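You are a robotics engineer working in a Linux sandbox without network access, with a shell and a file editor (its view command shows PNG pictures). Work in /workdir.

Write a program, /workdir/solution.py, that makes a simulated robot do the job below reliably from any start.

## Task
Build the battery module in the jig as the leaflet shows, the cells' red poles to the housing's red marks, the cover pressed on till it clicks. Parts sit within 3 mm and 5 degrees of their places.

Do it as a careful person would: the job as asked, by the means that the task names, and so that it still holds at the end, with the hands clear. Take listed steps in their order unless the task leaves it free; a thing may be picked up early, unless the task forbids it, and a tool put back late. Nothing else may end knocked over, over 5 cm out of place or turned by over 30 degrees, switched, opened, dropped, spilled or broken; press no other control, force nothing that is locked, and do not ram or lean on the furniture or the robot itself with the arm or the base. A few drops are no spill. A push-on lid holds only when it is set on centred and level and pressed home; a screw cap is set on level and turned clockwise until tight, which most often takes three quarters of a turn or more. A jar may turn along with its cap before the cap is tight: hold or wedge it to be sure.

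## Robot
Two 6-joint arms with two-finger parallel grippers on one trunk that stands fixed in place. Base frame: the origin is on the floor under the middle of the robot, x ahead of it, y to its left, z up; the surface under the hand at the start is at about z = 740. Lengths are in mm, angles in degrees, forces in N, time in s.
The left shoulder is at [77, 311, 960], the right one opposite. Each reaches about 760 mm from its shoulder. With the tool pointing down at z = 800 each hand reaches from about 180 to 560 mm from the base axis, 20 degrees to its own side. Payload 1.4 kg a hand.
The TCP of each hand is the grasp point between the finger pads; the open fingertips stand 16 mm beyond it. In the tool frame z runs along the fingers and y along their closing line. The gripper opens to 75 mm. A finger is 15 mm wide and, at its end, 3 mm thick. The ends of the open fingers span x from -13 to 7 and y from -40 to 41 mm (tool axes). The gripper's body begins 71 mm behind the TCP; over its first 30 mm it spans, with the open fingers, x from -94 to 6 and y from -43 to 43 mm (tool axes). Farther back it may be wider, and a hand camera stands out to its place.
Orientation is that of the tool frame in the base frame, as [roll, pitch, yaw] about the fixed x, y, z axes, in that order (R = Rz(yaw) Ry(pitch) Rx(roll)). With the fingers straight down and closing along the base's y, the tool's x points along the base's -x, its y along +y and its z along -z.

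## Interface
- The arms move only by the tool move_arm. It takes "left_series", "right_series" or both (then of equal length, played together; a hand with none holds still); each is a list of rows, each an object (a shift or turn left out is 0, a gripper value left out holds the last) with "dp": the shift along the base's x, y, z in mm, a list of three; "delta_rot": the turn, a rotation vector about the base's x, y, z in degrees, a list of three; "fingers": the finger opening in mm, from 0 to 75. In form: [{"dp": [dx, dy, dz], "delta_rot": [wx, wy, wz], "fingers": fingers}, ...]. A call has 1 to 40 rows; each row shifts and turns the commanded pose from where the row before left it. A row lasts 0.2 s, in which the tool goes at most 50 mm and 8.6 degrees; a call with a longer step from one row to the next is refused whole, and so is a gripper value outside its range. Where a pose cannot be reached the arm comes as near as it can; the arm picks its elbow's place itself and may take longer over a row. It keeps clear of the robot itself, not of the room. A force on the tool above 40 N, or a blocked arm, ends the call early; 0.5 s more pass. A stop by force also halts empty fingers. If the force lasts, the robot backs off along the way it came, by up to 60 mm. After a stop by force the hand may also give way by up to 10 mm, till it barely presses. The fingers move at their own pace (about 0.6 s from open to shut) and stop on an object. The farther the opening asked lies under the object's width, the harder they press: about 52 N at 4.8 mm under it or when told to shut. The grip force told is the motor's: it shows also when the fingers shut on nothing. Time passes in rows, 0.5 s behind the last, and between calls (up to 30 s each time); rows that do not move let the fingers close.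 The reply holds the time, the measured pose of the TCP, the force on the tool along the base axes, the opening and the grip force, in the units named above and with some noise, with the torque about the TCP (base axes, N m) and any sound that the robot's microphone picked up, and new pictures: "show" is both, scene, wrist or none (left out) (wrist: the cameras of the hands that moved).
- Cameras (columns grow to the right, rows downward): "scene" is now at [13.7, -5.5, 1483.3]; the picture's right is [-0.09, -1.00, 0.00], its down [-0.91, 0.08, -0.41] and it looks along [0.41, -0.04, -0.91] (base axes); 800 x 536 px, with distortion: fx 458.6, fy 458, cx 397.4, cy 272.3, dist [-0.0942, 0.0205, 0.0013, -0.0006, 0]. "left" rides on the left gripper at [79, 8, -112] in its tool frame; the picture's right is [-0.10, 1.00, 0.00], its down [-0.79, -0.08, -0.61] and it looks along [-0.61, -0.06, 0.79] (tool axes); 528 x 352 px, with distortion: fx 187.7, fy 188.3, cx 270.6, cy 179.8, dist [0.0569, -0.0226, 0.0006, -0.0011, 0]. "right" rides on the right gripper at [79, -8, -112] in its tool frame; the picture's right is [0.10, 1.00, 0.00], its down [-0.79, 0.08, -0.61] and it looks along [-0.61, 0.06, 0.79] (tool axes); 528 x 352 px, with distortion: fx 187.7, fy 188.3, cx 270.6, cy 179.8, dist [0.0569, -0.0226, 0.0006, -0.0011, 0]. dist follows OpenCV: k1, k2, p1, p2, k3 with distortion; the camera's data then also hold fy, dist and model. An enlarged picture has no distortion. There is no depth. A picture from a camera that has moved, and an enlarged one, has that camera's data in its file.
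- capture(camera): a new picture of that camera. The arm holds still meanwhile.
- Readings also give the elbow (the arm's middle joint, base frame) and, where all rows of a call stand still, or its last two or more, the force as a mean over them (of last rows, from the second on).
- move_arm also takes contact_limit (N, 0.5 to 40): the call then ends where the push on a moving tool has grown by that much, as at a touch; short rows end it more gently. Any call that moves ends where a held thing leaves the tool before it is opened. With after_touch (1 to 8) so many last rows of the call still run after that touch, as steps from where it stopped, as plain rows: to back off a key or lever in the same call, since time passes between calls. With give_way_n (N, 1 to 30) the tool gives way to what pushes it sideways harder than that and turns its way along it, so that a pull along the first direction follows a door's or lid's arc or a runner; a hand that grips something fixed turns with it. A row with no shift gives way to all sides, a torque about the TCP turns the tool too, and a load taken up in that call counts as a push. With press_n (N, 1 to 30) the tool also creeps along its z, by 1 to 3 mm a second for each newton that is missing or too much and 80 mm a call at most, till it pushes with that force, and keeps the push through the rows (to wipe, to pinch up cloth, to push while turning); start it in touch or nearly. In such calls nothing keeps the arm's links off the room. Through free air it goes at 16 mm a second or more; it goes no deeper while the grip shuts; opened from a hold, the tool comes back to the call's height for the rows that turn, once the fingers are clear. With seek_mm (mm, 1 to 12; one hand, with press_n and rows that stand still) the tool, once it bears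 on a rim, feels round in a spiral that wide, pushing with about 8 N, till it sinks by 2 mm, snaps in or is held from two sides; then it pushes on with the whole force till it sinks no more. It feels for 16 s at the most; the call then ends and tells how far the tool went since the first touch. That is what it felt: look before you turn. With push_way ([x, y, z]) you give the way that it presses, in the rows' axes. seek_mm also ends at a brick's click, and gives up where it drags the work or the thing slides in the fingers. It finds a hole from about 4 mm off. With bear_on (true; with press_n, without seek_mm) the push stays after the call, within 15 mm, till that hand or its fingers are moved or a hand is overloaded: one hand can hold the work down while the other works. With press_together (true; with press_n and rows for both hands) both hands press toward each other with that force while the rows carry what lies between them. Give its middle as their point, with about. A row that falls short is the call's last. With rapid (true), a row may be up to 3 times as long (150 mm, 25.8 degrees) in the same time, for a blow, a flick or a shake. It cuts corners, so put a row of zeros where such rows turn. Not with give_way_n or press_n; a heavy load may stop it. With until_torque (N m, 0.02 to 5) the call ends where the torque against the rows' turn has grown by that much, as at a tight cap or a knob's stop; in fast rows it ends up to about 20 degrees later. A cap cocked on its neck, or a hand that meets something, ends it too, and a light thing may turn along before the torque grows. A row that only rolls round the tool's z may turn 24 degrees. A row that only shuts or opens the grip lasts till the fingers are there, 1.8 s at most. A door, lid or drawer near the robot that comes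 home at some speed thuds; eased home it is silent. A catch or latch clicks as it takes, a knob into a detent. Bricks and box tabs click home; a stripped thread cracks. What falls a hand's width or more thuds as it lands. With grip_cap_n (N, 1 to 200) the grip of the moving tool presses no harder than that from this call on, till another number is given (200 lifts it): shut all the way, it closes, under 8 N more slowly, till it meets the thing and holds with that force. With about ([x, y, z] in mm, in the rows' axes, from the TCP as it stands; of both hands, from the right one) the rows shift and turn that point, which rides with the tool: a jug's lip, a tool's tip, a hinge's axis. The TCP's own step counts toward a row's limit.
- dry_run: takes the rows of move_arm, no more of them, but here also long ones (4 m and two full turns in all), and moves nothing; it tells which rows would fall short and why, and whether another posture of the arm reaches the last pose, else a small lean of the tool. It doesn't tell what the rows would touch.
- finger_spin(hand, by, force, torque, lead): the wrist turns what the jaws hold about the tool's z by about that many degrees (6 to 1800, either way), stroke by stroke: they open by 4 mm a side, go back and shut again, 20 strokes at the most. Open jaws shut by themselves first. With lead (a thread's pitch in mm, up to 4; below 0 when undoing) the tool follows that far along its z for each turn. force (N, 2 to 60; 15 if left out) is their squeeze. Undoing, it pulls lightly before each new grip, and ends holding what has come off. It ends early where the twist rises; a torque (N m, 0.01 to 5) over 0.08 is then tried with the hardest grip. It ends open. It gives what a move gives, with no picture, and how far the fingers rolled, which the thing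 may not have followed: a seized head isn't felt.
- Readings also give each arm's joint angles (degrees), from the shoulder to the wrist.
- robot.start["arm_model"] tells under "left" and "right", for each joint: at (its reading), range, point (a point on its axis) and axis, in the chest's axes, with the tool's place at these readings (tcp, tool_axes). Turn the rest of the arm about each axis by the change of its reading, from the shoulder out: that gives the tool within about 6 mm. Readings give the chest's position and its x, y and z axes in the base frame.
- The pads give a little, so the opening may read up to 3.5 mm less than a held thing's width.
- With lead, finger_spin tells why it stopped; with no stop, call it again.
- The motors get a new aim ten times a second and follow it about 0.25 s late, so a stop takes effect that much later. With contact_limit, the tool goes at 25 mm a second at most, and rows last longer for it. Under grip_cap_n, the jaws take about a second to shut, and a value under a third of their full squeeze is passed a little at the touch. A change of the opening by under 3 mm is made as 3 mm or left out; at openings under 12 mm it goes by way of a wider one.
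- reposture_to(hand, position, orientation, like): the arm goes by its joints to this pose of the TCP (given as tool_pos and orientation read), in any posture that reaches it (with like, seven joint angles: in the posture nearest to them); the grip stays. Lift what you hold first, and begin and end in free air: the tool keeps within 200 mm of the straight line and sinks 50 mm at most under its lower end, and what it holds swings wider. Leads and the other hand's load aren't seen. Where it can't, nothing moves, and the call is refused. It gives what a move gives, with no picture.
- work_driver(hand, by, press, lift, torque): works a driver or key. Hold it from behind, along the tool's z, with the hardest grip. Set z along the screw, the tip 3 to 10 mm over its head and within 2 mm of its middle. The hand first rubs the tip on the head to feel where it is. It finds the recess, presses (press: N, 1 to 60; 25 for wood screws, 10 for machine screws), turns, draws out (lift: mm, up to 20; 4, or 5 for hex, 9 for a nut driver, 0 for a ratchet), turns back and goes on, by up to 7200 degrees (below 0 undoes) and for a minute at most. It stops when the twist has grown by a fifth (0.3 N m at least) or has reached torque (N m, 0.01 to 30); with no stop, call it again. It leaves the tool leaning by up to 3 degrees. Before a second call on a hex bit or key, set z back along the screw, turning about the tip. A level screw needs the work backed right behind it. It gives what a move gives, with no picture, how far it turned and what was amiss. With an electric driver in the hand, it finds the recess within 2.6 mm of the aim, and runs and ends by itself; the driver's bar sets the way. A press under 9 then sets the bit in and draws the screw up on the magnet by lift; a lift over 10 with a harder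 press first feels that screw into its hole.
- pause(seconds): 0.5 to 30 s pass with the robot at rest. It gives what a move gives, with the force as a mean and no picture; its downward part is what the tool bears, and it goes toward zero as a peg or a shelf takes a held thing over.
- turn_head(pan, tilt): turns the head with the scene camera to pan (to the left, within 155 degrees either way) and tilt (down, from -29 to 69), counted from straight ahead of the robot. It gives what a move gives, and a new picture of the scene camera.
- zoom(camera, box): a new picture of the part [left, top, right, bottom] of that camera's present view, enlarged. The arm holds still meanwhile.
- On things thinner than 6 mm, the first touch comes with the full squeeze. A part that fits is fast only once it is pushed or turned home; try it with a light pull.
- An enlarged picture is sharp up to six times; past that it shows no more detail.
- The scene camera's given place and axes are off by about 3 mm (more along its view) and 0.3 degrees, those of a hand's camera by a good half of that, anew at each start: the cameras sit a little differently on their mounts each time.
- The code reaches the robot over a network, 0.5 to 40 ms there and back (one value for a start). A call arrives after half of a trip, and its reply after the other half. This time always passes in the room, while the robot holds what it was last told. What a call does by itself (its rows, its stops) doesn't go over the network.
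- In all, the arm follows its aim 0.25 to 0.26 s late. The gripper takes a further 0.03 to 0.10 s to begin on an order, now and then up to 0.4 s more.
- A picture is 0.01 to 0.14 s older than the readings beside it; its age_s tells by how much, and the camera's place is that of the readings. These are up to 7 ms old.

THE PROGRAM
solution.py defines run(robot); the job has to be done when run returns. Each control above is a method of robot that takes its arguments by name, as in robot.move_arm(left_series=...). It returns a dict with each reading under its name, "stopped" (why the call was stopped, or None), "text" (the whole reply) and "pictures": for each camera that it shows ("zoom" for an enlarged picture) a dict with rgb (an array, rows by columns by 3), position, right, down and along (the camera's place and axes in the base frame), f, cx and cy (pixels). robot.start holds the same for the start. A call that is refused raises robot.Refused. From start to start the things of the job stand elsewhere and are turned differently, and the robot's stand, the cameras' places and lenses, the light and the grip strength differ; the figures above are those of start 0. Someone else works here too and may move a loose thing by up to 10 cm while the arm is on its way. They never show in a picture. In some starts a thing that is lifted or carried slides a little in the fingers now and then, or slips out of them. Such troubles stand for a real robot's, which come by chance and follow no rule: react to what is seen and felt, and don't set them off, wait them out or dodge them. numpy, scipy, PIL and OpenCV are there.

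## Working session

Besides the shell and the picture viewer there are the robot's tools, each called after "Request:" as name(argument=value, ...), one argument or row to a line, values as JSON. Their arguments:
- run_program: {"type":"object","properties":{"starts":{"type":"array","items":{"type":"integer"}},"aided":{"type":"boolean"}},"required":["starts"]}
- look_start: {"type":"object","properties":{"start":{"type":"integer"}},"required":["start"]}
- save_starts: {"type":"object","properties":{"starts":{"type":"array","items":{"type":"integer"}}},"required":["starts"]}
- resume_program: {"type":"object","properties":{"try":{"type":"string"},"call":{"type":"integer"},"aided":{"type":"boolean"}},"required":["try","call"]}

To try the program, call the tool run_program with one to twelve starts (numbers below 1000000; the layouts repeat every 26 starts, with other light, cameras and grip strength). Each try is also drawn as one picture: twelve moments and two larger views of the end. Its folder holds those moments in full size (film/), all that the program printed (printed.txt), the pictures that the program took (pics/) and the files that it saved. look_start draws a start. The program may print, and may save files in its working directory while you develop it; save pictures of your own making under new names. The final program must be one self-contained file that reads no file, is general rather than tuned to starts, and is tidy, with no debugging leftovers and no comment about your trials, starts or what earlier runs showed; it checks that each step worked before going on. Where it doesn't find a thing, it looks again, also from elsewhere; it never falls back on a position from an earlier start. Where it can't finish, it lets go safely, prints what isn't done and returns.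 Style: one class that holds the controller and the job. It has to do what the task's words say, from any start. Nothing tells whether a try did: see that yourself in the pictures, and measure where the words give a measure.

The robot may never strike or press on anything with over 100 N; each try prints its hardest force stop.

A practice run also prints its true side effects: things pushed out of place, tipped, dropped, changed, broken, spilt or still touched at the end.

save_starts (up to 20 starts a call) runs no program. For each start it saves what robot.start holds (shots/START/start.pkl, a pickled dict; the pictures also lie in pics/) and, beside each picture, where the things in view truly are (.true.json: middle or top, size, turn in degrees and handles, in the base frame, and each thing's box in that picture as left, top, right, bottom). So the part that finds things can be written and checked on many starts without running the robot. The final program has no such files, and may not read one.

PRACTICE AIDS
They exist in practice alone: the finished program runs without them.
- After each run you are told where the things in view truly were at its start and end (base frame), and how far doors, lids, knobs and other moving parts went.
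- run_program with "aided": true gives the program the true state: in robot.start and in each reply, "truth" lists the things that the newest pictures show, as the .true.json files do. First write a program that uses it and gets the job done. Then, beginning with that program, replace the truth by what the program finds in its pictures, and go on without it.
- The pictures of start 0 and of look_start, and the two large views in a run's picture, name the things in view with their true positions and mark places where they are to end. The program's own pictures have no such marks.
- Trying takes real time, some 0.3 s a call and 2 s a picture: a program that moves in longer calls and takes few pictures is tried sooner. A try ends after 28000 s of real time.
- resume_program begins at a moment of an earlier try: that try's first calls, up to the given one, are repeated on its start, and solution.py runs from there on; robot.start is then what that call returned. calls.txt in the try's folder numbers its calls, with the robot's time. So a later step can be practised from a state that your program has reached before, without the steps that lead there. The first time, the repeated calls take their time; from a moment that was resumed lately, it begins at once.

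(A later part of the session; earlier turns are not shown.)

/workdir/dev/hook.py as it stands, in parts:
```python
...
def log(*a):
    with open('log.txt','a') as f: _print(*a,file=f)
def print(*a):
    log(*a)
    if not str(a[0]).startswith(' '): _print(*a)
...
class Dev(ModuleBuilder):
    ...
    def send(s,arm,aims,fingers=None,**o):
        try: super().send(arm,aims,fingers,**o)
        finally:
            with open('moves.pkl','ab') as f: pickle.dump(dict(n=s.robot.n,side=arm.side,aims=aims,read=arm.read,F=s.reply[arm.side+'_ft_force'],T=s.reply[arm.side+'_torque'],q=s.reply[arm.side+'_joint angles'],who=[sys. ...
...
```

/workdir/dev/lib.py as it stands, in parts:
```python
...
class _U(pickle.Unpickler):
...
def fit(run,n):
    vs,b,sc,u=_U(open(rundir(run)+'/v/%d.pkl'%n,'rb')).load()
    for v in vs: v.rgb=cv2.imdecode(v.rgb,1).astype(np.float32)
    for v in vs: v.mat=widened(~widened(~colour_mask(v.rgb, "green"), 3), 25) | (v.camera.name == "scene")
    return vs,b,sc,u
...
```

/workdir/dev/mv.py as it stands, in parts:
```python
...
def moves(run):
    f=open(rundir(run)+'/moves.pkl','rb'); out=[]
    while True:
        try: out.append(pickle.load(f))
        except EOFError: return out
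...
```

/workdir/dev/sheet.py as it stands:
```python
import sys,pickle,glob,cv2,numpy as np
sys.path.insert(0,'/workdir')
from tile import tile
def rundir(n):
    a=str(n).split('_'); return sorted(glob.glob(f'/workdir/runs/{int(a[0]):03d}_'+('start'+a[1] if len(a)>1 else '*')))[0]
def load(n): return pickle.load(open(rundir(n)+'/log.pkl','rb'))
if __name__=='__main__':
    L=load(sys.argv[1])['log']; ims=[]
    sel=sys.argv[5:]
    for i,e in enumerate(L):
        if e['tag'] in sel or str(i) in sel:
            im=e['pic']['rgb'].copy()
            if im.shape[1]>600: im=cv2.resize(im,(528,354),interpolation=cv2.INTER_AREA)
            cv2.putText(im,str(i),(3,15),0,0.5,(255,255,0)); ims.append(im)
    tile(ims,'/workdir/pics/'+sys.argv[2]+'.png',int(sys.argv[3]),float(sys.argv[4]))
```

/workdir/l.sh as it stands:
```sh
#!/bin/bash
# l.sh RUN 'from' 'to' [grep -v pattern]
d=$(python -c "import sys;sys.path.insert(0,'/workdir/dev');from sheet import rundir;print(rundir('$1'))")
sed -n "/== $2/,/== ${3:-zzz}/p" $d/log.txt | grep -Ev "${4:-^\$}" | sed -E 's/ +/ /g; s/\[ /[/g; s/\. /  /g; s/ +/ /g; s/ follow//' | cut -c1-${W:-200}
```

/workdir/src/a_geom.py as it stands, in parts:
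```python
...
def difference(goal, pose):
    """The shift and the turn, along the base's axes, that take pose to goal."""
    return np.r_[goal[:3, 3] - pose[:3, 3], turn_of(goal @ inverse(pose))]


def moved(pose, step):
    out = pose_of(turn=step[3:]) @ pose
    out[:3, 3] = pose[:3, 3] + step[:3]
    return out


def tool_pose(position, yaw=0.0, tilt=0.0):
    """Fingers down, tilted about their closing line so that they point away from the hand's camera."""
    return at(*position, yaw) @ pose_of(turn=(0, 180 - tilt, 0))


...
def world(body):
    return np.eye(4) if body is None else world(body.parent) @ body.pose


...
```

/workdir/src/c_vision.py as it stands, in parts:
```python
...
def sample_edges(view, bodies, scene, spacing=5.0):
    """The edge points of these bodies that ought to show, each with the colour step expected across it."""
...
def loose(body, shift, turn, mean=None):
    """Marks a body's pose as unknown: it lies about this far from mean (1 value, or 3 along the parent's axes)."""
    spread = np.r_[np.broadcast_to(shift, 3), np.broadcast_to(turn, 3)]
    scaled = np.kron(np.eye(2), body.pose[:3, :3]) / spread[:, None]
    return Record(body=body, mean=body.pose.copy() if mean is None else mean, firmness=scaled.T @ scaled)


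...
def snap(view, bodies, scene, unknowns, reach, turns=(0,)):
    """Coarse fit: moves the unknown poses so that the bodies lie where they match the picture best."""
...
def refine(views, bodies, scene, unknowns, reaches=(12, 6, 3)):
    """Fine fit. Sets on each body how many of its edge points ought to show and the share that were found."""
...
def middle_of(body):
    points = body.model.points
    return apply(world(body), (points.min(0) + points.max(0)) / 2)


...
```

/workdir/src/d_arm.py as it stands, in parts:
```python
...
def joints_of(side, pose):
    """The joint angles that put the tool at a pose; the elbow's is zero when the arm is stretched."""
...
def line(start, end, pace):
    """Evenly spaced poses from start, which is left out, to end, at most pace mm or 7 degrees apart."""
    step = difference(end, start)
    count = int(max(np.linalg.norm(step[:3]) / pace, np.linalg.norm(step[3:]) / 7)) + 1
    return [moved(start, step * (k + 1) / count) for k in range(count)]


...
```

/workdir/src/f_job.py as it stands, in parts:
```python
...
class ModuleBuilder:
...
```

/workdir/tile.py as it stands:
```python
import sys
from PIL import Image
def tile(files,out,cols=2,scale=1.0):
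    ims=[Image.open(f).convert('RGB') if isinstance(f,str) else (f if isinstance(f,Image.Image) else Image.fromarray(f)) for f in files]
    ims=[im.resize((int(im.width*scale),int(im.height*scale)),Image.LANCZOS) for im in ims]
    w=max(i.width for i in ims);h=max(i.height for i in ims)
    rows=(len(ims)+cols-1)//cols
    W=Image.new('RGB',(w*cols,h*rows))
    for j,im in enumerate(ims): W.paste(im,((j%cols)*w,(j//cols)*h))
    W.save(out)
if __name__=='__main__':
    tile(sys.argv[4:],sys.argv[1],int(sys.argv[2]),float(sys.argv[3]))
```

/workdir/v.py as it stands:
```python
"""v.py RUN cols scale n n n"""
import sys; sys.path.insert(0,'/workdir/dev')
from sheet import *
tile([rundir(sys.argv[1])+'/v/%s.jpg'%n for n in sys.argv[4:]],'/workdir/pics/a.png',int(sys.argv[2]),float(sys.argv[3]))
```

```bash
cd /workdir && grep -h "left the tool" runs/023*/log.txt | grep " c[0-9]" | cut -c1-600; cat dev/refit.py dev/r1.py | head -80; cat dev/show.py
```

```text
     c168 follow travel r 37 [339.  -44.8 923.6] F [ 0.4  0.4 -0.2] w 0.0 41.0 stopped in row 5 (right hand): the held thing left the tool; the commanded pose is now the measured one stopped in row 5 (right hand): the held thing left the tool; the commanded pose is now the measured one
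     c49 follow travel r 17 [516.8  84.2 909.2] F [0.8 0.8 0.1] w 0.0 35.5 stopped in row 6 (right hand): the held thing left the tool; the commanded pose is now the measured one stopped in row 6 (right hand): the held thing left the tool; the commanded pose is now the measured one
from lib import *
def refit(makers,P,fits,reaches=(6,4,3,3),prior=.7,free=(1,1)):
    """makers: model name -> f(Record(params)); fits: [(run,n)]"""
    F=[]
    for r,n in fits:
        vs,b,sc,u=fit(r,n)
        for x in sc: x.key=[k for k,m in MODELS.items() if m is x.model][0]
        U=[loose(x.body,2,1) for x in u if x.body.name in('tool','scene')]
        for x in b:
            if x.shown>15 and x.key not in('jig',):
                held=x.parent is not None and x.parent.name=='tool'
                U.append(loose(x,(1,.3,1),1) if held else loose(x,(free[0],free[0],.1),(.5,.2,free[1]) if x.key in('cell','separator') else (.05,.05,free[1])))
        F.append((vs,b,sc,U))
    names=list(P); p0=np.array([P[k] for k in names],float); p=p0.copy()
    mk=lambda p:{k:model_of(f(Record(**dict(zip(names,p))))) for k,f in makers.items()}
    for reach in reaches:
        M=mk(p); dV=[{k:(m.points-M[k].points)/.01 for k,m in mk(p+.01*e).items()} for e in np.eye(len(p))]
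        H=np.eye(len(p))/prior**2; g=(p0-p)/prior**2; sup={}
        for vs,b,sc,U in F:
            for x in sc: x.model=M.get(x.key,x.model)
            SS=refine(vs,b,sc,U,(reach,)); n6=6*len(U); A=np.zeros((n6+len(p),)*2); a=np.zeros(len(A))
            for x in b: sup.setdefault(x.key,[]).append((x.support*x.shown,x.shown))
            for k,u in enumerate(U): A[6*k:6*k+6,6*k:6*k+6]=u.firmness; a[6*k:6*k+6]=u.firmness@twist_of(inverse(u.body.pose)@u.mean)
            for s in SS:
                if not len(s.pixel): continue
                J=np.zeros((len(s.pixel),len(p))); pts,gap=misfit(s)
                pull=np.c_[s.normal,-(s.normal*pts[:,:2]).sum(1)/pts[:,2]]*s.view.f/pts[:,2:]
                for o,x in enumerate(s.bodies):
                    m=s.owner==o
                    if not m.any() or x.key not in M: continue
                    e=x.model.edges[s.edge[m]]; A0,B0=x.model.points[e[:,0]],x.model.points[e[:,1]]
                    t=(np.linalg.norm(s.local[m]-A0,axis=1)/np.linalg.norm(B0-A0,axis=1))[:,None]
                    way=pull[m]@to_camera(s.view,x)[:3,:3]
                    for j,d in enumerate(dV): J[m,j]=((d[x.key][e[:,0]]*(1-t)+d[x.key][e[:,1]]*t)*way).sum(1)
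                R=np.hstack([sensitivity(s,pts,[u.body for u in U]),J]); noise=np.hypot(s.noise,reach*.6/3)
                w=s.weight*np.maximum(0,1-(gap/(3.5*noise))**2)**2/noise**2
                A+=R.T@(R*w[:,None]); a+=R.T@(gap*w)
            K=A[n6:,:n6]@np.linalg.inv(A[:n6,:n6]); H+=A[n6:,n6:]-K@A[:n6,n6:]; g+=a[n6:]-K@a[:n6]
        C=np.linalg.inv(H); p=p+C@g
        print(reach,{k:round(np.sum(v,0)[0]/max(1,np.sum(v,0)[1]),2).item() for k,v in sup.items() if k in M})
    print(' '.join('%s=%.2f%s'%(n,v,'?'*int(s>.15)) for n,v,s in zip(names,p,np.sqrt(np.diag(C)))))
    return F
def showF(F,items,scale=2):
    ims=[]
    for k,box in items:
        vs,b,sc,U=F[k]; im=redraw(vs[0],b,sc,scale)[::-1,::-1]; x0,y0,x1,y1=[int(t*scale) for t in box]; ims.append((255*(im[y0:y1,x0:x1]/255)**.8).astype(np.uint8))
    h=max(i.shape[0] for i in ims); cv2.imwrite('/workdir/pics/a.png',np.hstack([np.pad(i,((0,h-i.shape[0]),(0,3),(0,0))) for i in ims])[...,::-1])
from refit import *
def cell(p):
    solids = [block(p.hx, p.hy, (0, p.h), BLUE, p.bv), block(p.lx, p.ly, (60, p.h+.02), METAL),
              post(0, 0, [(p.vr, 60), (p.vr, p.h+.2)], (120, 120, 115))]
    for x, colour in ((-POLE_X, RED), (POLE_X, BLACK)):
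        solids += [block(around(x, p.b), p.b, (60, p.bh), colour, p.bb),
                   post(x, 0, [(p.r, p.bh-1), (p.r, p.ph), (p.r2, 85)], STEEL)]
    return solids
def housing(p):
    solids = [block(28, 52, (0, 4), (22, 22, 24))]
    end_wall = ((p.ey, 0), (p.ey, p.eh), (55, p.eh2), (p.ei, p.eh), (p.ei, 0))
    side_wall = ((32, 0), (32, p.sh), (p.si+1.1, p.sh), (p.si, p.sh-1.2), (p.si, 0))
    for s in SIGNS:
        solids += [solid([(x, s * y, z) for x in (-p.ex, p.ex) for y, z in end_wall], DARK),
                   solid([(s * x, y, z) for y in (-p.sy, p.sy) for x, z in side_wall], DARK)]
    solids += [block(28, around(k * PITCH, 1.4), (4, 15.5), BLACK) for k in (-1, 0, 1)]
    solids += [block((-32.2, -32), around(y, p.ml), around(p.mz, p.mw), (255, 255, 255)) for y in CELL_YS]
    for y in CELL_YS[::2]:
        solids += [block((-32.1, -32), around(y, p.mr), around(p.mz, p.mr), (225, 50, 50)),
                   block((-32.2, -32), around(y, p.mw), around(p.mz, p.ml), (255, 255, 255))]
    return solids
P=dict(hx=27,hy=11,h=71.6,lx=26.1,ly=10.1,bv=.9,bb=.5,vr=4,b=5.9,bh=74.4,r=3.35,ph=84.1,r2=1.6, sx=26.55,st=1.8,sz=57.7,
 ey=58,eh=100.3,eh2=101.5,ei=52,sh=43.7,si=27.9,ex=27.4,sy=58,ml=5.2,mz=31.5,mw=1.2,mr=8.15)
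F=refit({'cell':cell,'separator':lambda p:[block(p.sx,p.st,(0,p.sz),BEIGE)],'housing':housing},P,[(16,n) for n in (10,26,1,2,5,6,8,22,27,28)]+[(15,n) for n in (1,2,4,6,7,9,10,12,14,15,17,21,25,28,29,31,33,35,37,40,45,50)]+[(13,n) for n in (25,28,30,35,40,45,50)])
showF(F,[(0,(130,100,400,350)),(1,(130,0,400,350)),(19,(100,50,400,350))])
"""show.py RUN scale n[:view[:x0,y0,x1,y1]] ... -> pics/a.png (redrawn with the present models)"""
from lib import *
run,scale=sys.argv[1],float(sys.argv[2]); ims=[]
for a in sys.argv[3:]:
    a=a.split(':'); vs,b,sc,u=fit(run,int(a[0])); v=vs[int(a[1]) if len(a)>1 and a[1] else 0]
    if not hasattr(v,'mat'): v.mat=np.ones(v.rgb.shape[:2],bool)
    im=redraw(v,b,sc,scale)
    if v.camera.name!='scene': im=im[::-1,::-1]
    if len(a)>2:
        x0,y0,x1,y1=[int(float(t)*scale) for t in a[2].split(',')]; im=im[y0:y1,x0:x1]
    im=np.ascontiguousarray((255*(im/255)**.8).astype(np.uint8)); cv2.putText(im,a[0],(3,15),0,.5,(255,255,0)); ims.append(im)
h=max(i.shape[0] for i in ims); cv2.imwrite('/workdir/pics/a.png',np.hstack([np.pad(i,((0,h-i.shape[0]),(0,3),(0,0))) for i in ims])[...,::-1])
```

```bash
cd /workdir && W=170 ./l.sh 23_7 'cell 1' 'cell 4' '^ +lower|nudge' | sed -E 's/(full|tray|sepa):[0-9.]+\/[0-9]+ //g' | sed -n '1,32p'; python v.py 23_7 2 0.8 31 32 38 71 && cp pics/a.png pics/b.png; python dev/show.py 23_5 1.3 8:0:60,100,740,440 9:0:150,80,650,440
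```

```text
== cell 1 call 22 t 54
 c23 travel r 24 [382.1 27.5 871.3] F [-0.1 -0.4 2.9] w 74.9 0.1 
 #17 look hous:1.00/30 cell:0.92/77 cell:0.97/70 cell:0.72/110 cell:0.72/204 | tool[-9.7 4.7 2.9 1.2 -0.6 -4.8] cell[-1 0.1 0.7 0 0.2 0 ]
 approach [8.7 0.7 -64.3 -1.2 -0.1 6 ]
 #18 look cell:0.95/60 cell:0.72/18 cell:0.92/153 | tool[-1.9 -0.8 -1.6 0.2 -0.1 -0.1] cell[-0.6 -0.3 0.1 -0 -0 -0.3]
 approach [-0.5 -4.2 -34.4 -0.2 1 -0.2]
 #19 look cell:0.93/56 cell:0.50/18 cell:0.91/153 |
 approach [-0.3 -1.2 -34.6 0.2 0.5 -0.3]
 #20 look cell:0.93/28 cell:0.81/154 | tool[0.8 -1 -0.5 0 -0.2 -0.1]
 approach [0.9 2.2 -8.4 0.3 -0.4 -0.1]
 #21 look cell:0.83/144 | tool[0.2 -0.8 -0.4 -0.1 0 -0.2]
 approach [-0.8 1 1.4 0.3 -0.4 -0.3]
 c34 set_fingers pick r 2 [390.2 29.7 806.3] F [2.1 0.1 4.6] w 53.5 53.1 
 c35 glide r 6 [388 27.4 826.8] F [0.3 0 -5 ] w 53.5 53.2 
 #22 look cell:0.96/25 cell:0.86/36 cell*:0.85/124 | tool[1.9 1.2 -1.2 -0.2 0.7 0.4]
 c37 travel r 14 [440.1 -29.9 875.7] F [-0.1 0.3 0.7] w 53.5 52.9 
 #23 look hous:0.73/178 cell:0.71/121 cell*:0.65/190 | tool[-1.8 -2.8 3.1 0.5 -0 0.6] cell[-0.2 -0.3 0.4 0.5 0.3 -0.1]
 c40 glide r 12 [520.9 -27.9 866.4] F [-12.9 -4.5 -2.8] w 53.5 52.6 
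 #24 look hous:0.89/325 cell:0.61/64 cell*:0.52/145 | tool[-8.6 -3.8 -3.7 -0.2 -0.4 -0.4] cell[0.5 -0.5 -0.5 0.9 0.3 0.5]
 #25 look hous:0.88/321 cell:0.62/66 cell*:0.83/204 | tool[-1.7 -2.9 -1 -0.1 0.3 -0.4]
 #26 look hous:0.95/313 cell:0.63/68 cell*:0.81/214 | tool[0.9 -0.5 -0.1 0.1 -0.2 -0.2] cell[0 -0.6 -0 0.6 0.2 -0.3]
 #27 look hous:0.94/313 cell:0.66/80 cell*:0.80/194 | tool[-1.6 -0.6 -0.5 0 0.1 -0.1]
 #28 look hous:0.95/310 cell:0.67/81 cell*:0.82/200 | cell[0 -0.6 -0 0.6 -0 -0.3]
 #29 look hous:0.95/309 cell:0.65/71 cell*:0.80/196 | tool[-0.8 0.9 -0.4 -0 -0.1 0.2]
 #30 look hous:0.94/302 cell:0.64/73 cell*:0.79/204 | tool[-0.3 1 0 -0.1 0.1 0.1]
 #31 look hous:0.94/308 cell:0.65/82 cell*:0.78/204 | tool[0.7 0.4 0.4 0.1 0.1 0.1]
 #32 look hous:0.95/293 cell:0.71/82 cell*:0.36/203 | tool[0.9 0.4 -0.2 0 -0 0 ] cell[-0.3 -0.1 -1.6 -0 0.4 -0.6]
 #33 look hous:0.90/316 cell:0.67/84 cell*:0.37/168 | tool[1.7 -1 -0.5 0.1 -0.1 -0 ]
 #34 look hous:0.90/307 cell:0.61/69 cell*:0.32/165 | tool[-0.4 -0.2 0.1 -0.1 -0.8 0.4]
 #35 look hous:0.89/289 cell:0.65/69 cell*:0.31/151 | tool[1.7 -0.9 -0.2 0.2 0.1 -0.1] cell[0.1 -0.2 -0.1 0.9 0.3 0.7]
 #36 look hous:0.88/280 cell:0.65/62 cell*:0.26/147 | tool[-1.6 2 -0.7 -0.3 -0.2 0.7]
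 #37 look hous:0.89/276 cell:0.63/67 cell*:0.16/110 | tool[-1.1 0.7 0.5 0.5 0.4 0.5]
```

View /workdir/pics/b.png

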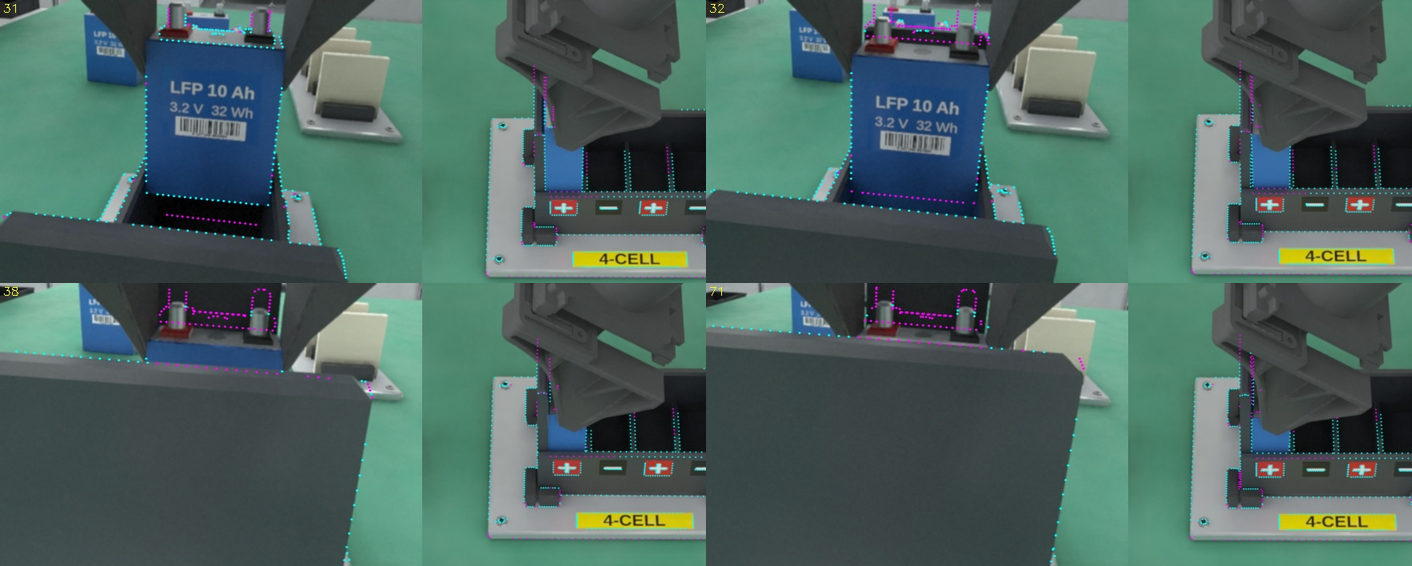

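View /workdir/pics/a.png

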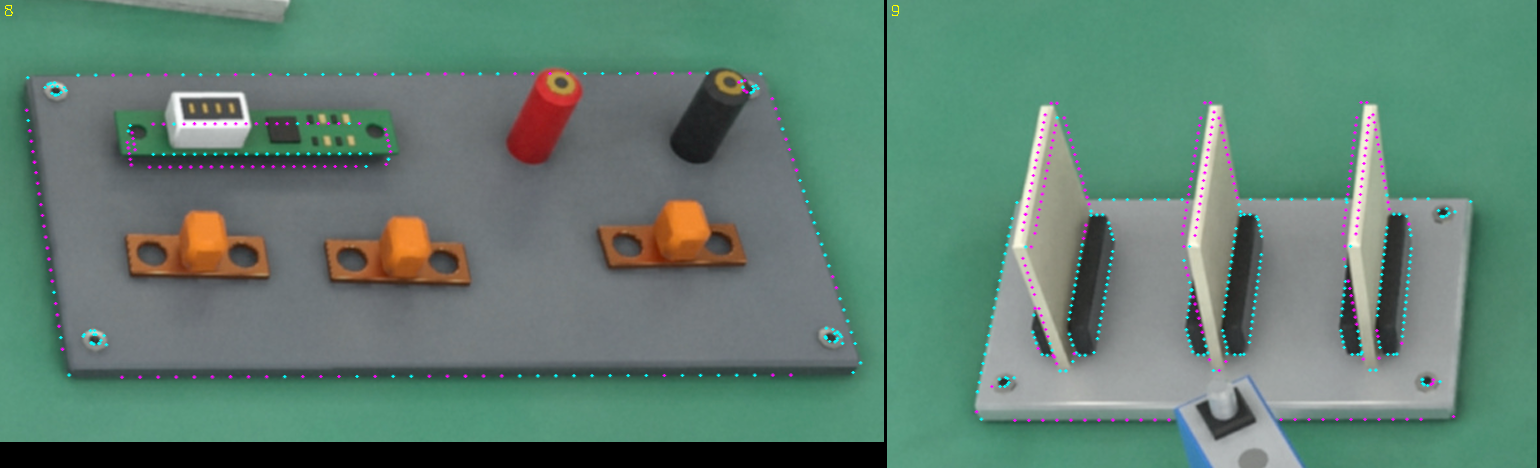

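```bash
cd /workdir && ls runs/023_start3 | head -20; sed -n '24,28p' runs/023_start3/calls.txt | cut -c1-400; cat dev/mv.py; grep -h "placed" runs/023*/log.txt | sed -E 's/ +/ /g; s/(0\.[0-9][0-9])[0-9]+/\1/' | wc -l
```

```text
calls.txt
film
film.png
log.txt
moves.pkl
pics
printed.txt
solution.py
state_cell1.pkl
v
24 25.9 s zoom
25 26.0 s zoom
26 28.7 s move_arm
27 28.8 s zoom
28 29.8 s move_arm
from lib import *
def moves(run):
    f=open(rundir(run)+'/moves.pkl','rb'); out=[]
    while True:
        try: out.append(pickle.load(f))
        except EOFError: return out
if __name__=='__main__':
    M=moves(sys.argv[1]); prev={}
    for m in M:
        a=joints_of(m['side'],m['aims'][-1]); r=joints_of(m['side'],m['read'])
        if int(sys.argv[2])<=m['n']<=int(sys.argv[3]) and m['side'] in prev:
            f=lambda v:' '.join('%5.2f'%x for x in v)
            print(m['n'],m['who'][1][:5],len(m['aims']),'d',f(a-prev[m['side']]),'| lag',f(r-a))
        prev[m['side']]=a
    print(a)
88
```

```bash
cd /workdir && cat > dev/s2.py <<'E'
import re,glob,sys,numpy as np
np.set_printoptions(precision=1,suppress=True,linewidth=200)
D={}
for f in sorted(sum((glob.glob('runs/%s_*/log.txt'%a) for a in sys.argv[1:]),[])):
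    n=0;w=0;ap=0
    for l in open(f):
        if l.startswith('=='): lab=' '.join(l.split()[1:-4]); n=0;w=0;ap=0
        if l.startswith('   lower'): n+=1
        if l.startswith('   approach'): ap+=1; n=0
        if 'wiggle' in l: w+=1
        m=re.match(r'   placed \[(.*)\] (\S+)',l)
        if m: D.setdefault(lab,[]).append([*map(float,m[1].split()),float(m[2]),n,w,ap])
for k,v in D.items():
    v=np.array(v); print('%-13s'%k,len(v),'max',np.abs(v[:,:6]).max(0),'sup %.2f %.2f'%(v[:,6].min(),np.median(v[:,6])),'lower',v[:,7].astype(int),'wig',int(v[:,8].sum()),'appr',int(v[:,9].max()))
E
python dev/s2.py 023
```

```text
cell 1        9 max [0.7 0.6 0.5 0.2 0.1 0.6] sup 0.66 0.78 lower [19 19 19 17 19 23 62 18 30] wig 8 appr 9
cell 4        9 max [0.7 0.6 0.8 0.4 0.2 0.5] sup 0.79 0.88 lower [31 16 14 19 18 16 30 53 14] wig 6 appr 16
cell 2        8 max [0.8 1.4 0.6 0.7 0.3 1.8] sup 0.79 0.91 lower [25 17 18 24 20 16 20 14] wig 0 appr 11
cell 3        7 max [0.4 0.4 3.6 0.2 0.1 0.5] sup 0.14 0.91 lower [18 21 15 19 17 16 19] wig 0 appr 10
separator 1   7 max [1.4 1.6 0.7 0.1 0.1 1.4] sup 0.56 0.74 lower [33 18 20 16 20 29 17] wig 0 appr 7
separator 2   7 max [1.8 2.2 1.1 0.1 0.1 3.4] sup 0.59 0.82 lower [20 19 23 19 19 25 20] wig 0 appr 4
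separator 3   7 max [2.2 1.4 0.9 0.1 0.1 1.6] sup 0.57 0.74 lower [20 18 19 20 23 24 19] wig 0 appr 4
frame         6 max [0.9 0.8 0.3 0.1 0.  0.3] sup 0.76 0.81 lower [17 19 48 16 23 18] wig 3 appr 10
board         4 max [0.8 1.7 0.1 0.1 0.1 1.2] sup 0.93 0.95 lower [15 16 15 15] wig 0 appr 9
bar 1         4 max [1.  0.8 0.3 0.1 0.  1.5] sup 0.44 0.53 lower [18 16 18 18] wig 0 appr 7
bar 3         4 max [0.6 0.6 0.3 0.1 0.1 0.9] sup 0.54 0.63 lower [19 17 16 19] wig 1 appr 6
bar 2         4 max [0.9 0.5 0.4 0.1 0.1 1.4] sup 0.66 0.75 lower [15 15 17 15] wig 0 appr 6
red pillar    4 max [1.3 1.2 0.5 0.  0.  0.7] sup 0.62 0.67 lower [16 19 16 16] wig 0 appr 8
black pillar  4 max [0.4 0.8 0.2 0.  0.1 2.7] sup 0.79 0.81 lower [15 16 15 14] wig 0 appr 5
cover         4 max [0.9 0.4 1.6 0.1 0.3 1. ] sup 0.79 0.82 lower [25 28 26 25] wig 0 appr 5
```

```bash
cd /workdir && cat mk.py && cat > dev/x_fric.py <<'E'
def run(robot):
    d=ModuleBuilder(robot); arm=d.arms['right']; rng=np.random.default_rng(1); out=[]
    def go(aims):
        d.send(arm,aims); out.append((joints_of('right',arm.aim),joints_of('right',arm.read),np.array(d.reply['right_joint angles']),d.reply['right_ft_force'],d.reply['right_torque'],len(aims),arm.aim,arm.read))
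    for P in (tool_pose((400,-300,900),0,20),tool_pose((515,-50,930),90,20),tool_pose((500,60,900),80,36)):
        go(line(arm.aim,P,30))
        for k in range(40):
            s=rng.normal(size=6)*np.array([2,2,2,.3,.3,.3])*rng.choice([.3,1,2])-.3*difference(arm.aim,P)
            go(line(arm.aim,moved(arm.aim,s),3))
            if k%10==0: go([arm.aim])
    pickle.dump(out,open('fr.pkl','wb'))
E
python mk.py dev extra=dev/x_fric.py
```

```text
"""mk.py final | dev [until=label] [from=RUN_START:label] [keep=0]"""
import sys,glob,base64,zlib,re
sys.path.insert(0,'/workdir/dev')
from sheet import rundir
src='\n\n'.join(open(f).read() for f in sorted(glob.glob('/workdir/src/[a-f]_*.py')))
if sys.argv[1]!='final':
    o=dict(a.split('=') for a in sys.argv[2:]); res=''
    if 'from' in o:
        r,l=o['from'].split(':'); res=base64.b64encode(zlib.compress(open(rundir(r)+'/state_%s.pkl'%l.replace(' ',''),'rb').read())).decode()
        print(rundir(r),[x for x in open(rundir(r)+'/log.txt') if x.startswith('== '+l)])
    src+=open('/workdir/dev/hook.py').read()+'UNTIL=%r\nKEEP=%s\nRESUME=%r\n'%(o.get('until'),o.get('keep',1),res)
    if 'extra' in o: src+=open(o['extra']).read()
compile(src,'s','exec'); open('/workdir/solution.py','w').write(src)
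import os; os.system('python /workdir/dev/lint.py /workdir/solution.py')
unused tilt_of
```

Request:
run_program(
  starts=[3,7],
  aided=true,
)

```text
start 3: the program ran to its end; ended at 125 s after 135 calls; force stops 0; side effects: none; picture: runs/024_start3/film.png
truly, at the start (base frame, mm): prismatic cell middle [398.0, 251.0, 783.0], turned -103.0 degrees; prismatic cell middle [515.0, 261.0, 783.0], turned -90.0 degrees; prismatic cell middle [470.0, 163.0, 783.0], turned -91.0 degrees; prismatic cell middle [524.0, 98.0, 783.0], turned -112.0 degrees; cell separator middle [620.0, 231.0, 777.0], turned -90.0 degrees; cell separator middle [620.0, 184.0, 777.0], turned -90.0 degrees; cell separator middle [620.0, 139.0, 777.0], turned -90.0 degrees; pole frame middle [640.0, -271.0, 746.0], turned -74.0 degrees; sense board middle [529.0, -245.0, 762.0], turned -90.0 degrees; bus bar middle [485.0, -223.0, 757.0], turned -95.0 degrees; bus bar middle [491.0, -297.0, 757.0], turned -80.0 degrees; bus bar middle [490.0, -358.0, 757.0], turned -99.0 degrees; red terminal pillar middle [529.0, -330.0, 764.0], turned -90.0 degrees; black terminal pillar middle [529.0, -380.0, 764.0], turned -90.0 degrees; vented cover middle [655.0, -429.0, 777.0], turned -72.0 degrees
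truly, at the end (base frame, mm): prismatic cell middle [398.0, 251.0, 783.0], turned -103.0 degrees; prismatic cell middle [515.0, 261.0, 783.0], turned -90.0 degrees; prismatic cell middle [470.0, 163.0, 783.0], turned -91.0 degrees; prismatic cell middle [524.0, 98.0, 783.0], turned -112.0 degrees; cell separator middle [620.0, 231.0, 777.0], turned -90.0 degrees; cell separator middle [620.0, 184.0, 777.0], turned -90.0 degrees; cell separator middle [620.0, 139.0, 777.0], turned -90.0 degrees; pole frame middle [640.0, -271.0, 746.0], turned -74.0 degrees; sense board middle [529.0, -245.0, 762.0], turned -90.0 degrees; bus bar middle [485.0, -223.0, 757.0], turned -95.0 degrees; bus bar middle [491.0, -297.0, 757.0], turned -80.0 degrees; bus bar middle [490.0, -358.0, 757.0], turned -99.0 degrees; red terminal pillar middle [529.0, -330.0, 764.0], turned -90.0 degrees; black terminal pillar middle [529.0, -380.0, 764.0], turned -90.0 degrees; vented cover middle [655.0, -429.0, 777.0], turned -72.0 degrees; four-cell housing middle [515.0, -50.0, 799.0], turned -90.0 degrees

start 7: the program ran to its end; ended at 125 s after 135 calls; force stops 0; side effects: none; picture: runs/024_start7/film.png
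truly, at the start (base frame, mm): prismatic cell middle [396.0, 190.0, 783.0], turned -94.0 degrees; prismatic cell middle [483.0, 215.0, 783.0], turned -84.0 degrees; prismatic cell middle [381.0, 41.0, 783.0], turned -74.0 degrees; prismatic cell middle [504.0, 117.0, 783.0], turned -83.0 degrees; cell separator middle [620.0, 231.0, 777.0], turned -90.0 degrees; cell separator middle [620.0, 184.0, 777.0], turned -90.0 degrees; cell separator middle [620.0, 139.0, 777.0], turned -90.0 degrees; pole frame middle [637.0, -232.0, 746.0], turned -118.0 degrees; sense board middle [529.0, -245.0, 762.0], turned -90.0 degrees; bus bar middle [497.0, -221.0, 757.0], turned -87.0 degrees; bus bar middle [477.0, -304.0, 757.0], turned -89.0 degrees; bus bar middle [491.0, -367.0, 757.0], turned -89.0 degrees; red terminal pillar middle [529.0, -330.0, 764.0], turned -90.0 degrees; black terminal pillar middle [529.0, -380.0, 764.0], turned -90.0 degrees; vented cover middle [643.0, -373.0, 777.0], turned -99.0 degrees
truly, at the end (base frame, mm): prismatic cell middle [396.0, 190.0, 783.0], turned -94.0 degrees; prismatic cell middle [483.0, 215.0, 783.0], turned -84.0 degrees; prismatic cell middle [381.0, 41.0, 783.0], turned -74.0 degrees; prismatic cell middle [504.0, 117.0, 783.0], turned -83.0 degrees; cell separator middle [620.0, 231.0, 777.0], turned -90.0 degrees; cell separator middle [620.0, 184.0, 777.0], turned -90.0 degrees; cell separator middle [620.0, 139.0, 777.0], turned -90.0 degrees; pole frame middle [637.0, -232.0, 746.0], turned -118.0 degrees; sense board middle [529.0, -245.0, 762.0], turned -90.0 degrees; bus bar middle [497.0, -221.0, 757.0], turned -87.0 degrees; bus bar middle [477.0, -304.0, 757.0], turned -89.0 degrees; bus bar middle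 [491.0, -367.0, 757.0], turned -89.0 degrees; red terminal pillar middle [529.0, -330.0, 764.0], turned -90.0 degrees; black terminal pillar middle [529.0, -380.0, 764.0], turned -90.0 degrees; vented cover middle [643.0, -373.0, 777.0], turned -99.0 degrees; four-cell housing middle [515.0, -50.0, 799.0], turned -90.0 degrees
```

```bash
cd /workdir && cat > dev/fr.py <<'E'
from lib import *
im=np.full((6*150,6*250,3),255,np.uint8)
for r,run in enumerate(('24_3','24_7')):
    D=pickle.load(open(rundir(run)+'/fr.pkl','rb'))
    for p in range(3):
        S=D[p*45:(p+1)*45]; c=np.array([s[0] for s in S]); q=np.array([s[1] for s in S]); e=q-c
        print(run,q[0].round(),'lo',e.min(0),'hi',e.max(0)); L=np.array([difference(s[7],s[6]) for s in S]); print('    cart',L.min(0),L.max(0))
        dq=np.diff(q,axis=0)
        for j in range(6):
            ox,oy=j*250+125,(r*3+p)*150+75
            cv2.line(im,(ox-120,oy),(ox+120,oy),(200,200,200)); cv2.line(im,(ox,oy-70),(ox,oy+70),(200,200,200))
            for a,b in zip(dq[:,j],e[1:,j]): cv2.circle(im,(int(ox+np.clip(a*80,-120,120)),int(oy-np.clip(b*90,-70,70))),2,(0,0,200),-1)
cv2.imwrite('/workdir/pics/a.png',im)
E
python dev/fr.py
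```

```text
24_3 [  0.   8. 100.  53.   1.  -1.] lo [-0.15 -0.65 -0.49 -0.89 -0.72 -0.86] hi [0.37 0.4  0.64 1.46 0.62 0.78]
    cart [-6.2  -0.67 -1.85 -0.59 -0.67 -0.72] [1.62 2.45 1.8  0.61 1.   1.2 ]
24_3 [ 27.  63.   6. 100.  17. -58.] lo [ -0.09 -11.09   0.   -12.51  -0.48  -0.83] hi [ 0.28  0.   22.48  0.81  0.48  0.73]
    cart [-10.31  -4.43  -7.81  -0.55  -1.87  -0.69] [4.5  2.55 4.73 1.21 1.24 0.9 ]
24_3 [ 35.  56.  31.  69.  23. -41.] lo [-0.09 -0.78 -2.22 -1.42 -1.44 -1.57] hi [ 0.22  1.18  0.71  1.96 -0.11  1.03]
    cart [-2.8  -8.1  -3.8  -2.2  -1.8  -1.32] [5.23 3.42 6.16 0.63 0.27 0.69]
24_7 [ 0.  9. 99. 53.  1. -1.] lo [-0.36 -0.4  -0.46 -0.81 -0.63 -0.82] hi [0.29 0.71 0.69 1.2  0.73 0.46]
    cart [-3.9  -1.92 -3.06 -0.5  -0.58 -0.62] [3.42 3.2  0.57 0.61 1.2  1.17]
24_7 [ 26.  64.   3. 101.  17. -58.] lo [-0.2  -3.94 -0.97 -4.38 -0.23 -1.01] hi [0.23 0.74 8.36 1.67 0.83 0.42]
    cart [-11.36  -5.16  -8.36  -1.29  -2.16  -0.29] [4.05 3.05 4.4  1.9  2.4  1.11]
24_7 [ 35.  55.  31.  69.  24. -41.] lo [-0.25 -0.52 -2.14  0.2  -0.8  -2.13] hi [0.1  1.14 1.08 3.32 0.69 0.2 ]
    cart [-7.5  -7.9  -8.14 -2.33 -0.7  -0.24] [ 0.03 -0.08  0.56 -0.03  1.82  1.47]
```

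View /workdir/pics/a.png

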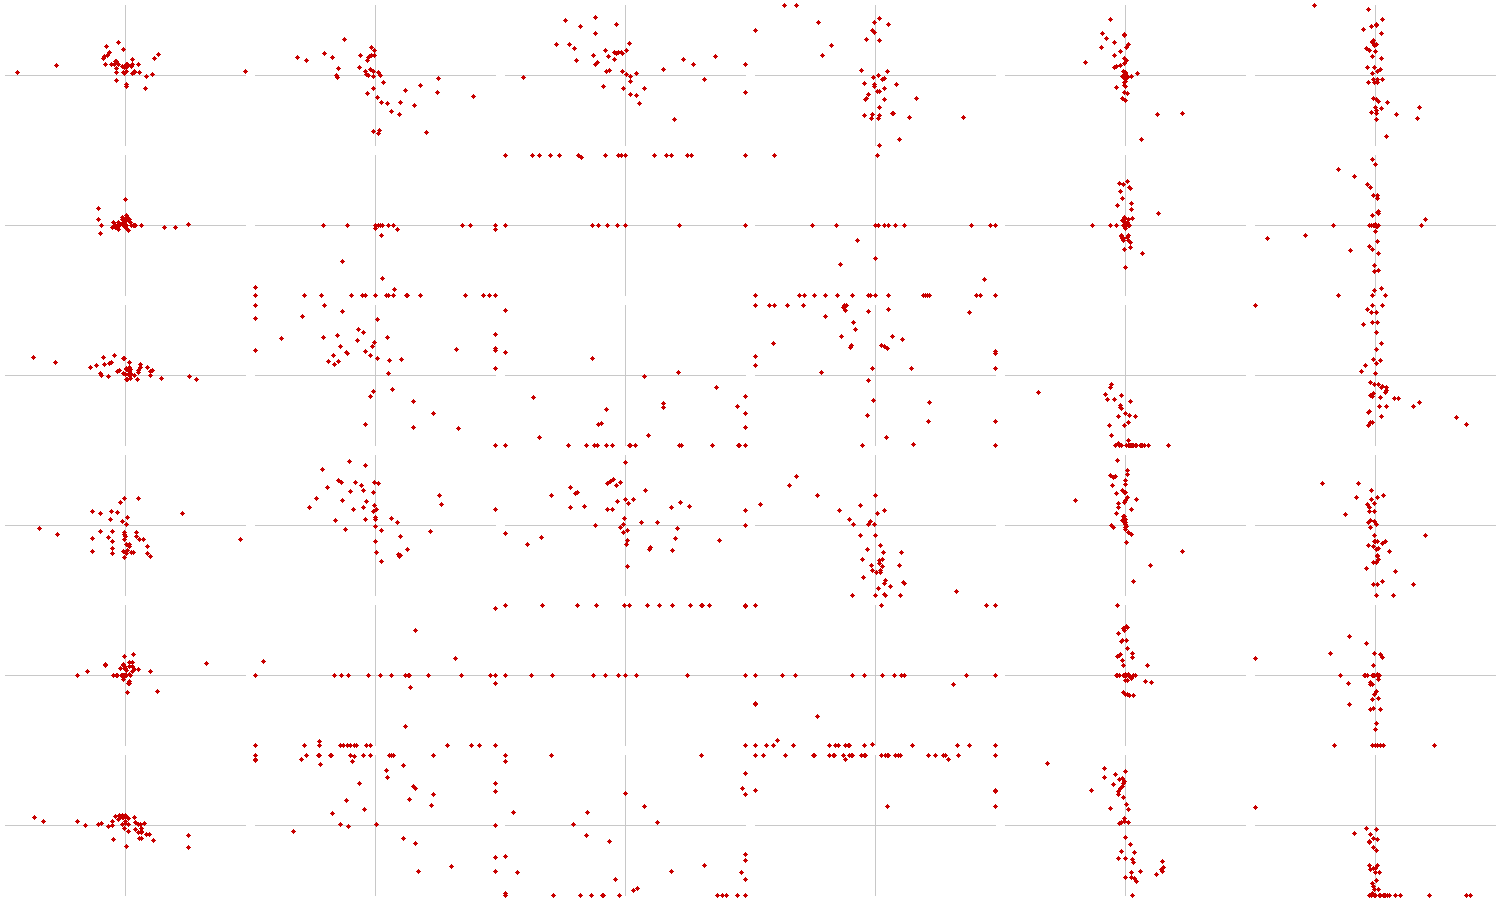

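```bash
cd /workdir && python dev/show.py 23_8 1.3 240:0:130,0,400,350 240:1:280,100,520,450 344:0:130,0,400,350 344:1:280,100,520,450 && grep -h "   press" runs/023_start{1,6,8,10}/log.txt | sed -E 's/ +/ /g' | head -14; grep -h "   press" runs/022_start0/log.txt | sed -E 's/ +/ /g'
```

```text
 press [ 0.4 0.3 1.2 -0.1 0.2 0. ] [1.2 0.5 0.3] [-2.1, -1.9, 1.7]
 press [ 0.4 0.7 3.5 0. -0.1 0. ] [ 1.2 0.9 -0.5] [5.9, 1.5, 7.9]
 press [ 0.5 0.8 5.5 0.1 -0.2 0. ] [ 1.3 0.9 -1.5] [3.2, 0.9, 12.2]
 press [ 0.9 0.6 7.6 0.1 -0.4 -0. ] [ 1.7 0.7 -2.5] [1.1, 1.8, 13.9]
 press [ 0.1 0.4 9.4 0. -0.2 -0. ] [ 0.9 0.5 -3.6] [-0.4, -1.0, 17.0]
 press [ 0. -0.1 1.1 0. -0.1 -0. ] [-0.3 -0.6 3.7] [-0.8, -0.4, 2.7]
 press [ 0. -0.5 0.8 0. -0.1 -0. ] [-0.3 -0.9 0.3] [1.0, 1.5, 4.0]
 press [ 0.5 -0.1 3. 0.1 -0.3 0.1] [ 0.2 -0.5 -0.5] [3.1, 1.5, 9.1]
 press [ 0.8 -0.1 5.2 0.4 -0.7 0.2] [ 0.6 -0.5 -1.4] [2.4, 1.9, 11.7]
 press [ 1. -0.1 7.4 0.4 -0.7 0.2] [ 0.8 -0.5 -2.2] [-0.4, 0.6, 14.2]
 press [-0.1 -0.4 9.2 0.3 -0.5 0.2] [-0.3 -0.8 -3.4] [-10.0, -4.3, 14.7]
 press [-0.1 -0.3 2.4 -0. -0. -0. ] [-0.1 -0.5 3.3] [-0.9, 0.2, 1.7]
 press [-0.4 -0.2 2.7 -0. 0.1 0.1] [-0.4 -0.4 0.6] [-1.2, 0.0, 3.2]
 press [-0.1 0. 4.9 -0. 0. 0.1] [-0.1 -0.2 -0.2] [3.6, 1.8, 9.5]
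```

View /workdir/pics/a.png

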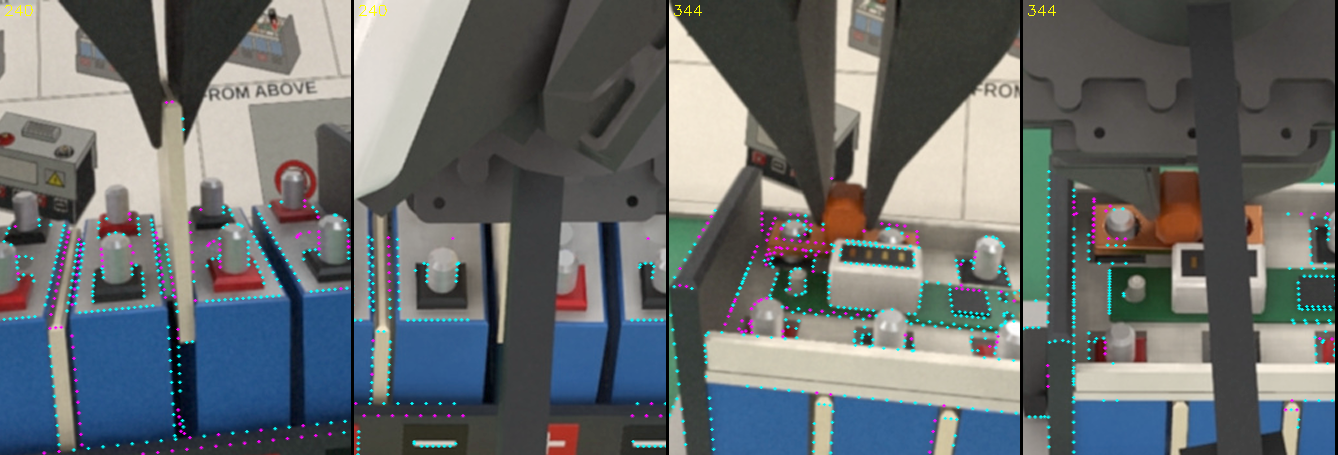

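```bash
cd /workdir && cat > dev/t316.py <<'E'
from lib import *
vs,b,sc,u=fit('23_7',316)
for x in u: x.body.pose=x.mean
tool=u[0].body; t0=tool.pose.copy(); v=vs[0]
scale=v.f/np.linalg.norm(middle_of(b[-1])-world(v.camera)[:3,3]); print(scale)
s=sample_edges(v,b,sc); print({x.name:int((s.owner==k).sum()) for k,x in enumerate(b)})
for sub in (b,b[-1:],[x for x in b if x.name!='board']):
  for d in (14,28):
    tool.pose=t0; U=[loose(tool,d/2,d/4)]; t=time.time()
    sc0=snap(v,sub,sc,U,1.6*d*scale,np.array([-1,0,1])*3.5); d0=difference(tool.pose,t0); t1=time.time()
    refine([v],sub,sc,U,(20,12)); refine([v],b,sc,U,(6,))
    print(len(sub),d,'%.2f'%sc0,d0,difference(tool.pose,t0),[(x.name[:3],round(float(x.support),2)) for x in b if x.shown>15],'%.2f %.2f'%(t1-t,time.time()-t1))
E
python dev/t316.py
```

```text
1.8281581669040587
{'full jig': 42, 'housing': 15, 'cell': 0, 'separator': 0, 'cover': 82, 'red pillar': 0, 'black pillar': 0, 'bar': 0, 'board': 194, 'frame': 253}
13 14 0.18 [ 5.06 -1.85  9.85  0.26 -6.43 -3.01] [ 1.17 -7.33 20.59  0.39 -9.06 -5.02] [('ful', 0.37), ('cov', 0.08), ('boa', 0.09), ('fra', 0.2)] 0.02 0.04
13 28 0.28 [  8.95  -4.94  11.75  -2.77 -11.58  -3.12] [ 11.99 -12.89  12.22   2.96 -12.04  -2.32] [('ful', 0.19), ('cov', 0.07), ('fra', 0.35)] 0.02 0.04
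1 14 0.21 [12.9  -5.88  7.85  3.19 -7.19 -7.63] [  3.38 -10.62  24.12  -2.16 -11.5   -5.99] [('ful', 0.12), ('cov', 0.04), ('boa', 0.0), ('fra', 0.34)] 0.02 0.02
1 28 0.49 [ 14.66  -6.98   7.49  -0.61 -12.8   -4.78] [ 16.21 -18.43  27.74   0.37  -4.98  -0.1 ] [('ful', 0.95), ('cov', 0.17), ('boa', 0.0), ('fra', 0.74)] 0.02 0.03
12 14 0.21 [10.84 -1.39  8.24  0.73 -4.56 -3.91] [-0.32 -6.71 22.13 -0.36 -9.12 -5.61] [('ful', 0.28), ('cov', 0.06), ('boa', 0.09), ('fra', 0.2)] 0.02 0.04
12 28 0.38 [16.52 -3.68  9.53 -1.58 -8.61 -3.88] [ -0.03  -8.17  23.28  -3.39 -13.65  -6.82] [('ful', 0.35), ('cov', 0.15), ('boa', 0.01), ('fra', 0.3)] 0.02 0.03
```

```bash
cd /workdir && cat > dev/sight.py <<'E'
from mv import *
import re
out={}
for d in sorted(glob.glob('/workdir/runs/02[23]_*')):
    run=d.split('/')[-1].replace('_start','_').lstrip('0'); M={m['n']:m for m in moves(run)}; seq=[]; last=None
    for l in open(d+'/log.txt'):
        if l.startswith('=='): lab=' '.join(l.split()[1:-4])
        m=re.match(r' +c(\d+) ',l)
        if m: last=M.get(int(m[1])); first='travel' in l
        m=re.match(r' +#(\d+) look',l)
        if m and last:
            vs,b,sc,u=_U(open(d+'/v/%s.pkl'%m[1],'rb')).load()
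            seq.append(dict(n=int(m[1]),lab=lab,side=last['side'],read=last['read'],tool=u[0].body.pose,mean=u[0].mean,first=first,held='*' in l))
    out[run]=seq
pickle.dump(out,open('/workdir/dev/sight.pkl','wb'))
E
python dev/sight.py; cat > dev/sight2.py <<'E'
from lib import *
np.set_printoptions(precision=1)
D=pickle.load(open('/workdir/dev/sight.pkl','rb'))
for run in ('23_7','23_8'):
  for s in D[run]:
    if s['first'] and s['side']=='right':
        q=joints_of(s['side'],s['read']); print(run,s['lab'],s['n'],q.round().astype(int),'raw',difference(s['tool'],s['read']),'je',joints_of(s['side'],s['tool'])-q,'pred',difference(s['tool'],s['mean'])[:3])
E
python dev/sight2.py | sed -E 's/ +/ /g' | head -24
```

```text
Traceback (most recent call last):
  File "/workdir/dev/sight.py", line 12, in <module>
    vs,b,sc,u=_U(open(d+'/v/%s.pkl'%m[1],'rb')).load()
              ^^
NameError: name '_U' is not defined
Traceback (most recent call last):
  File "/workdir/dev/sight2.py", line 3, in <module>
    D=pickle.load(open('/workdir/dev/sight.pkl','rb'))
                  ~~~~^^^^^^^^^^^^^^^^^^^^^^^^^^^^^^^
FileNotFoundError: [Errno 2] No such file or directory: '/workdir/dev/sight.pkl'
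```

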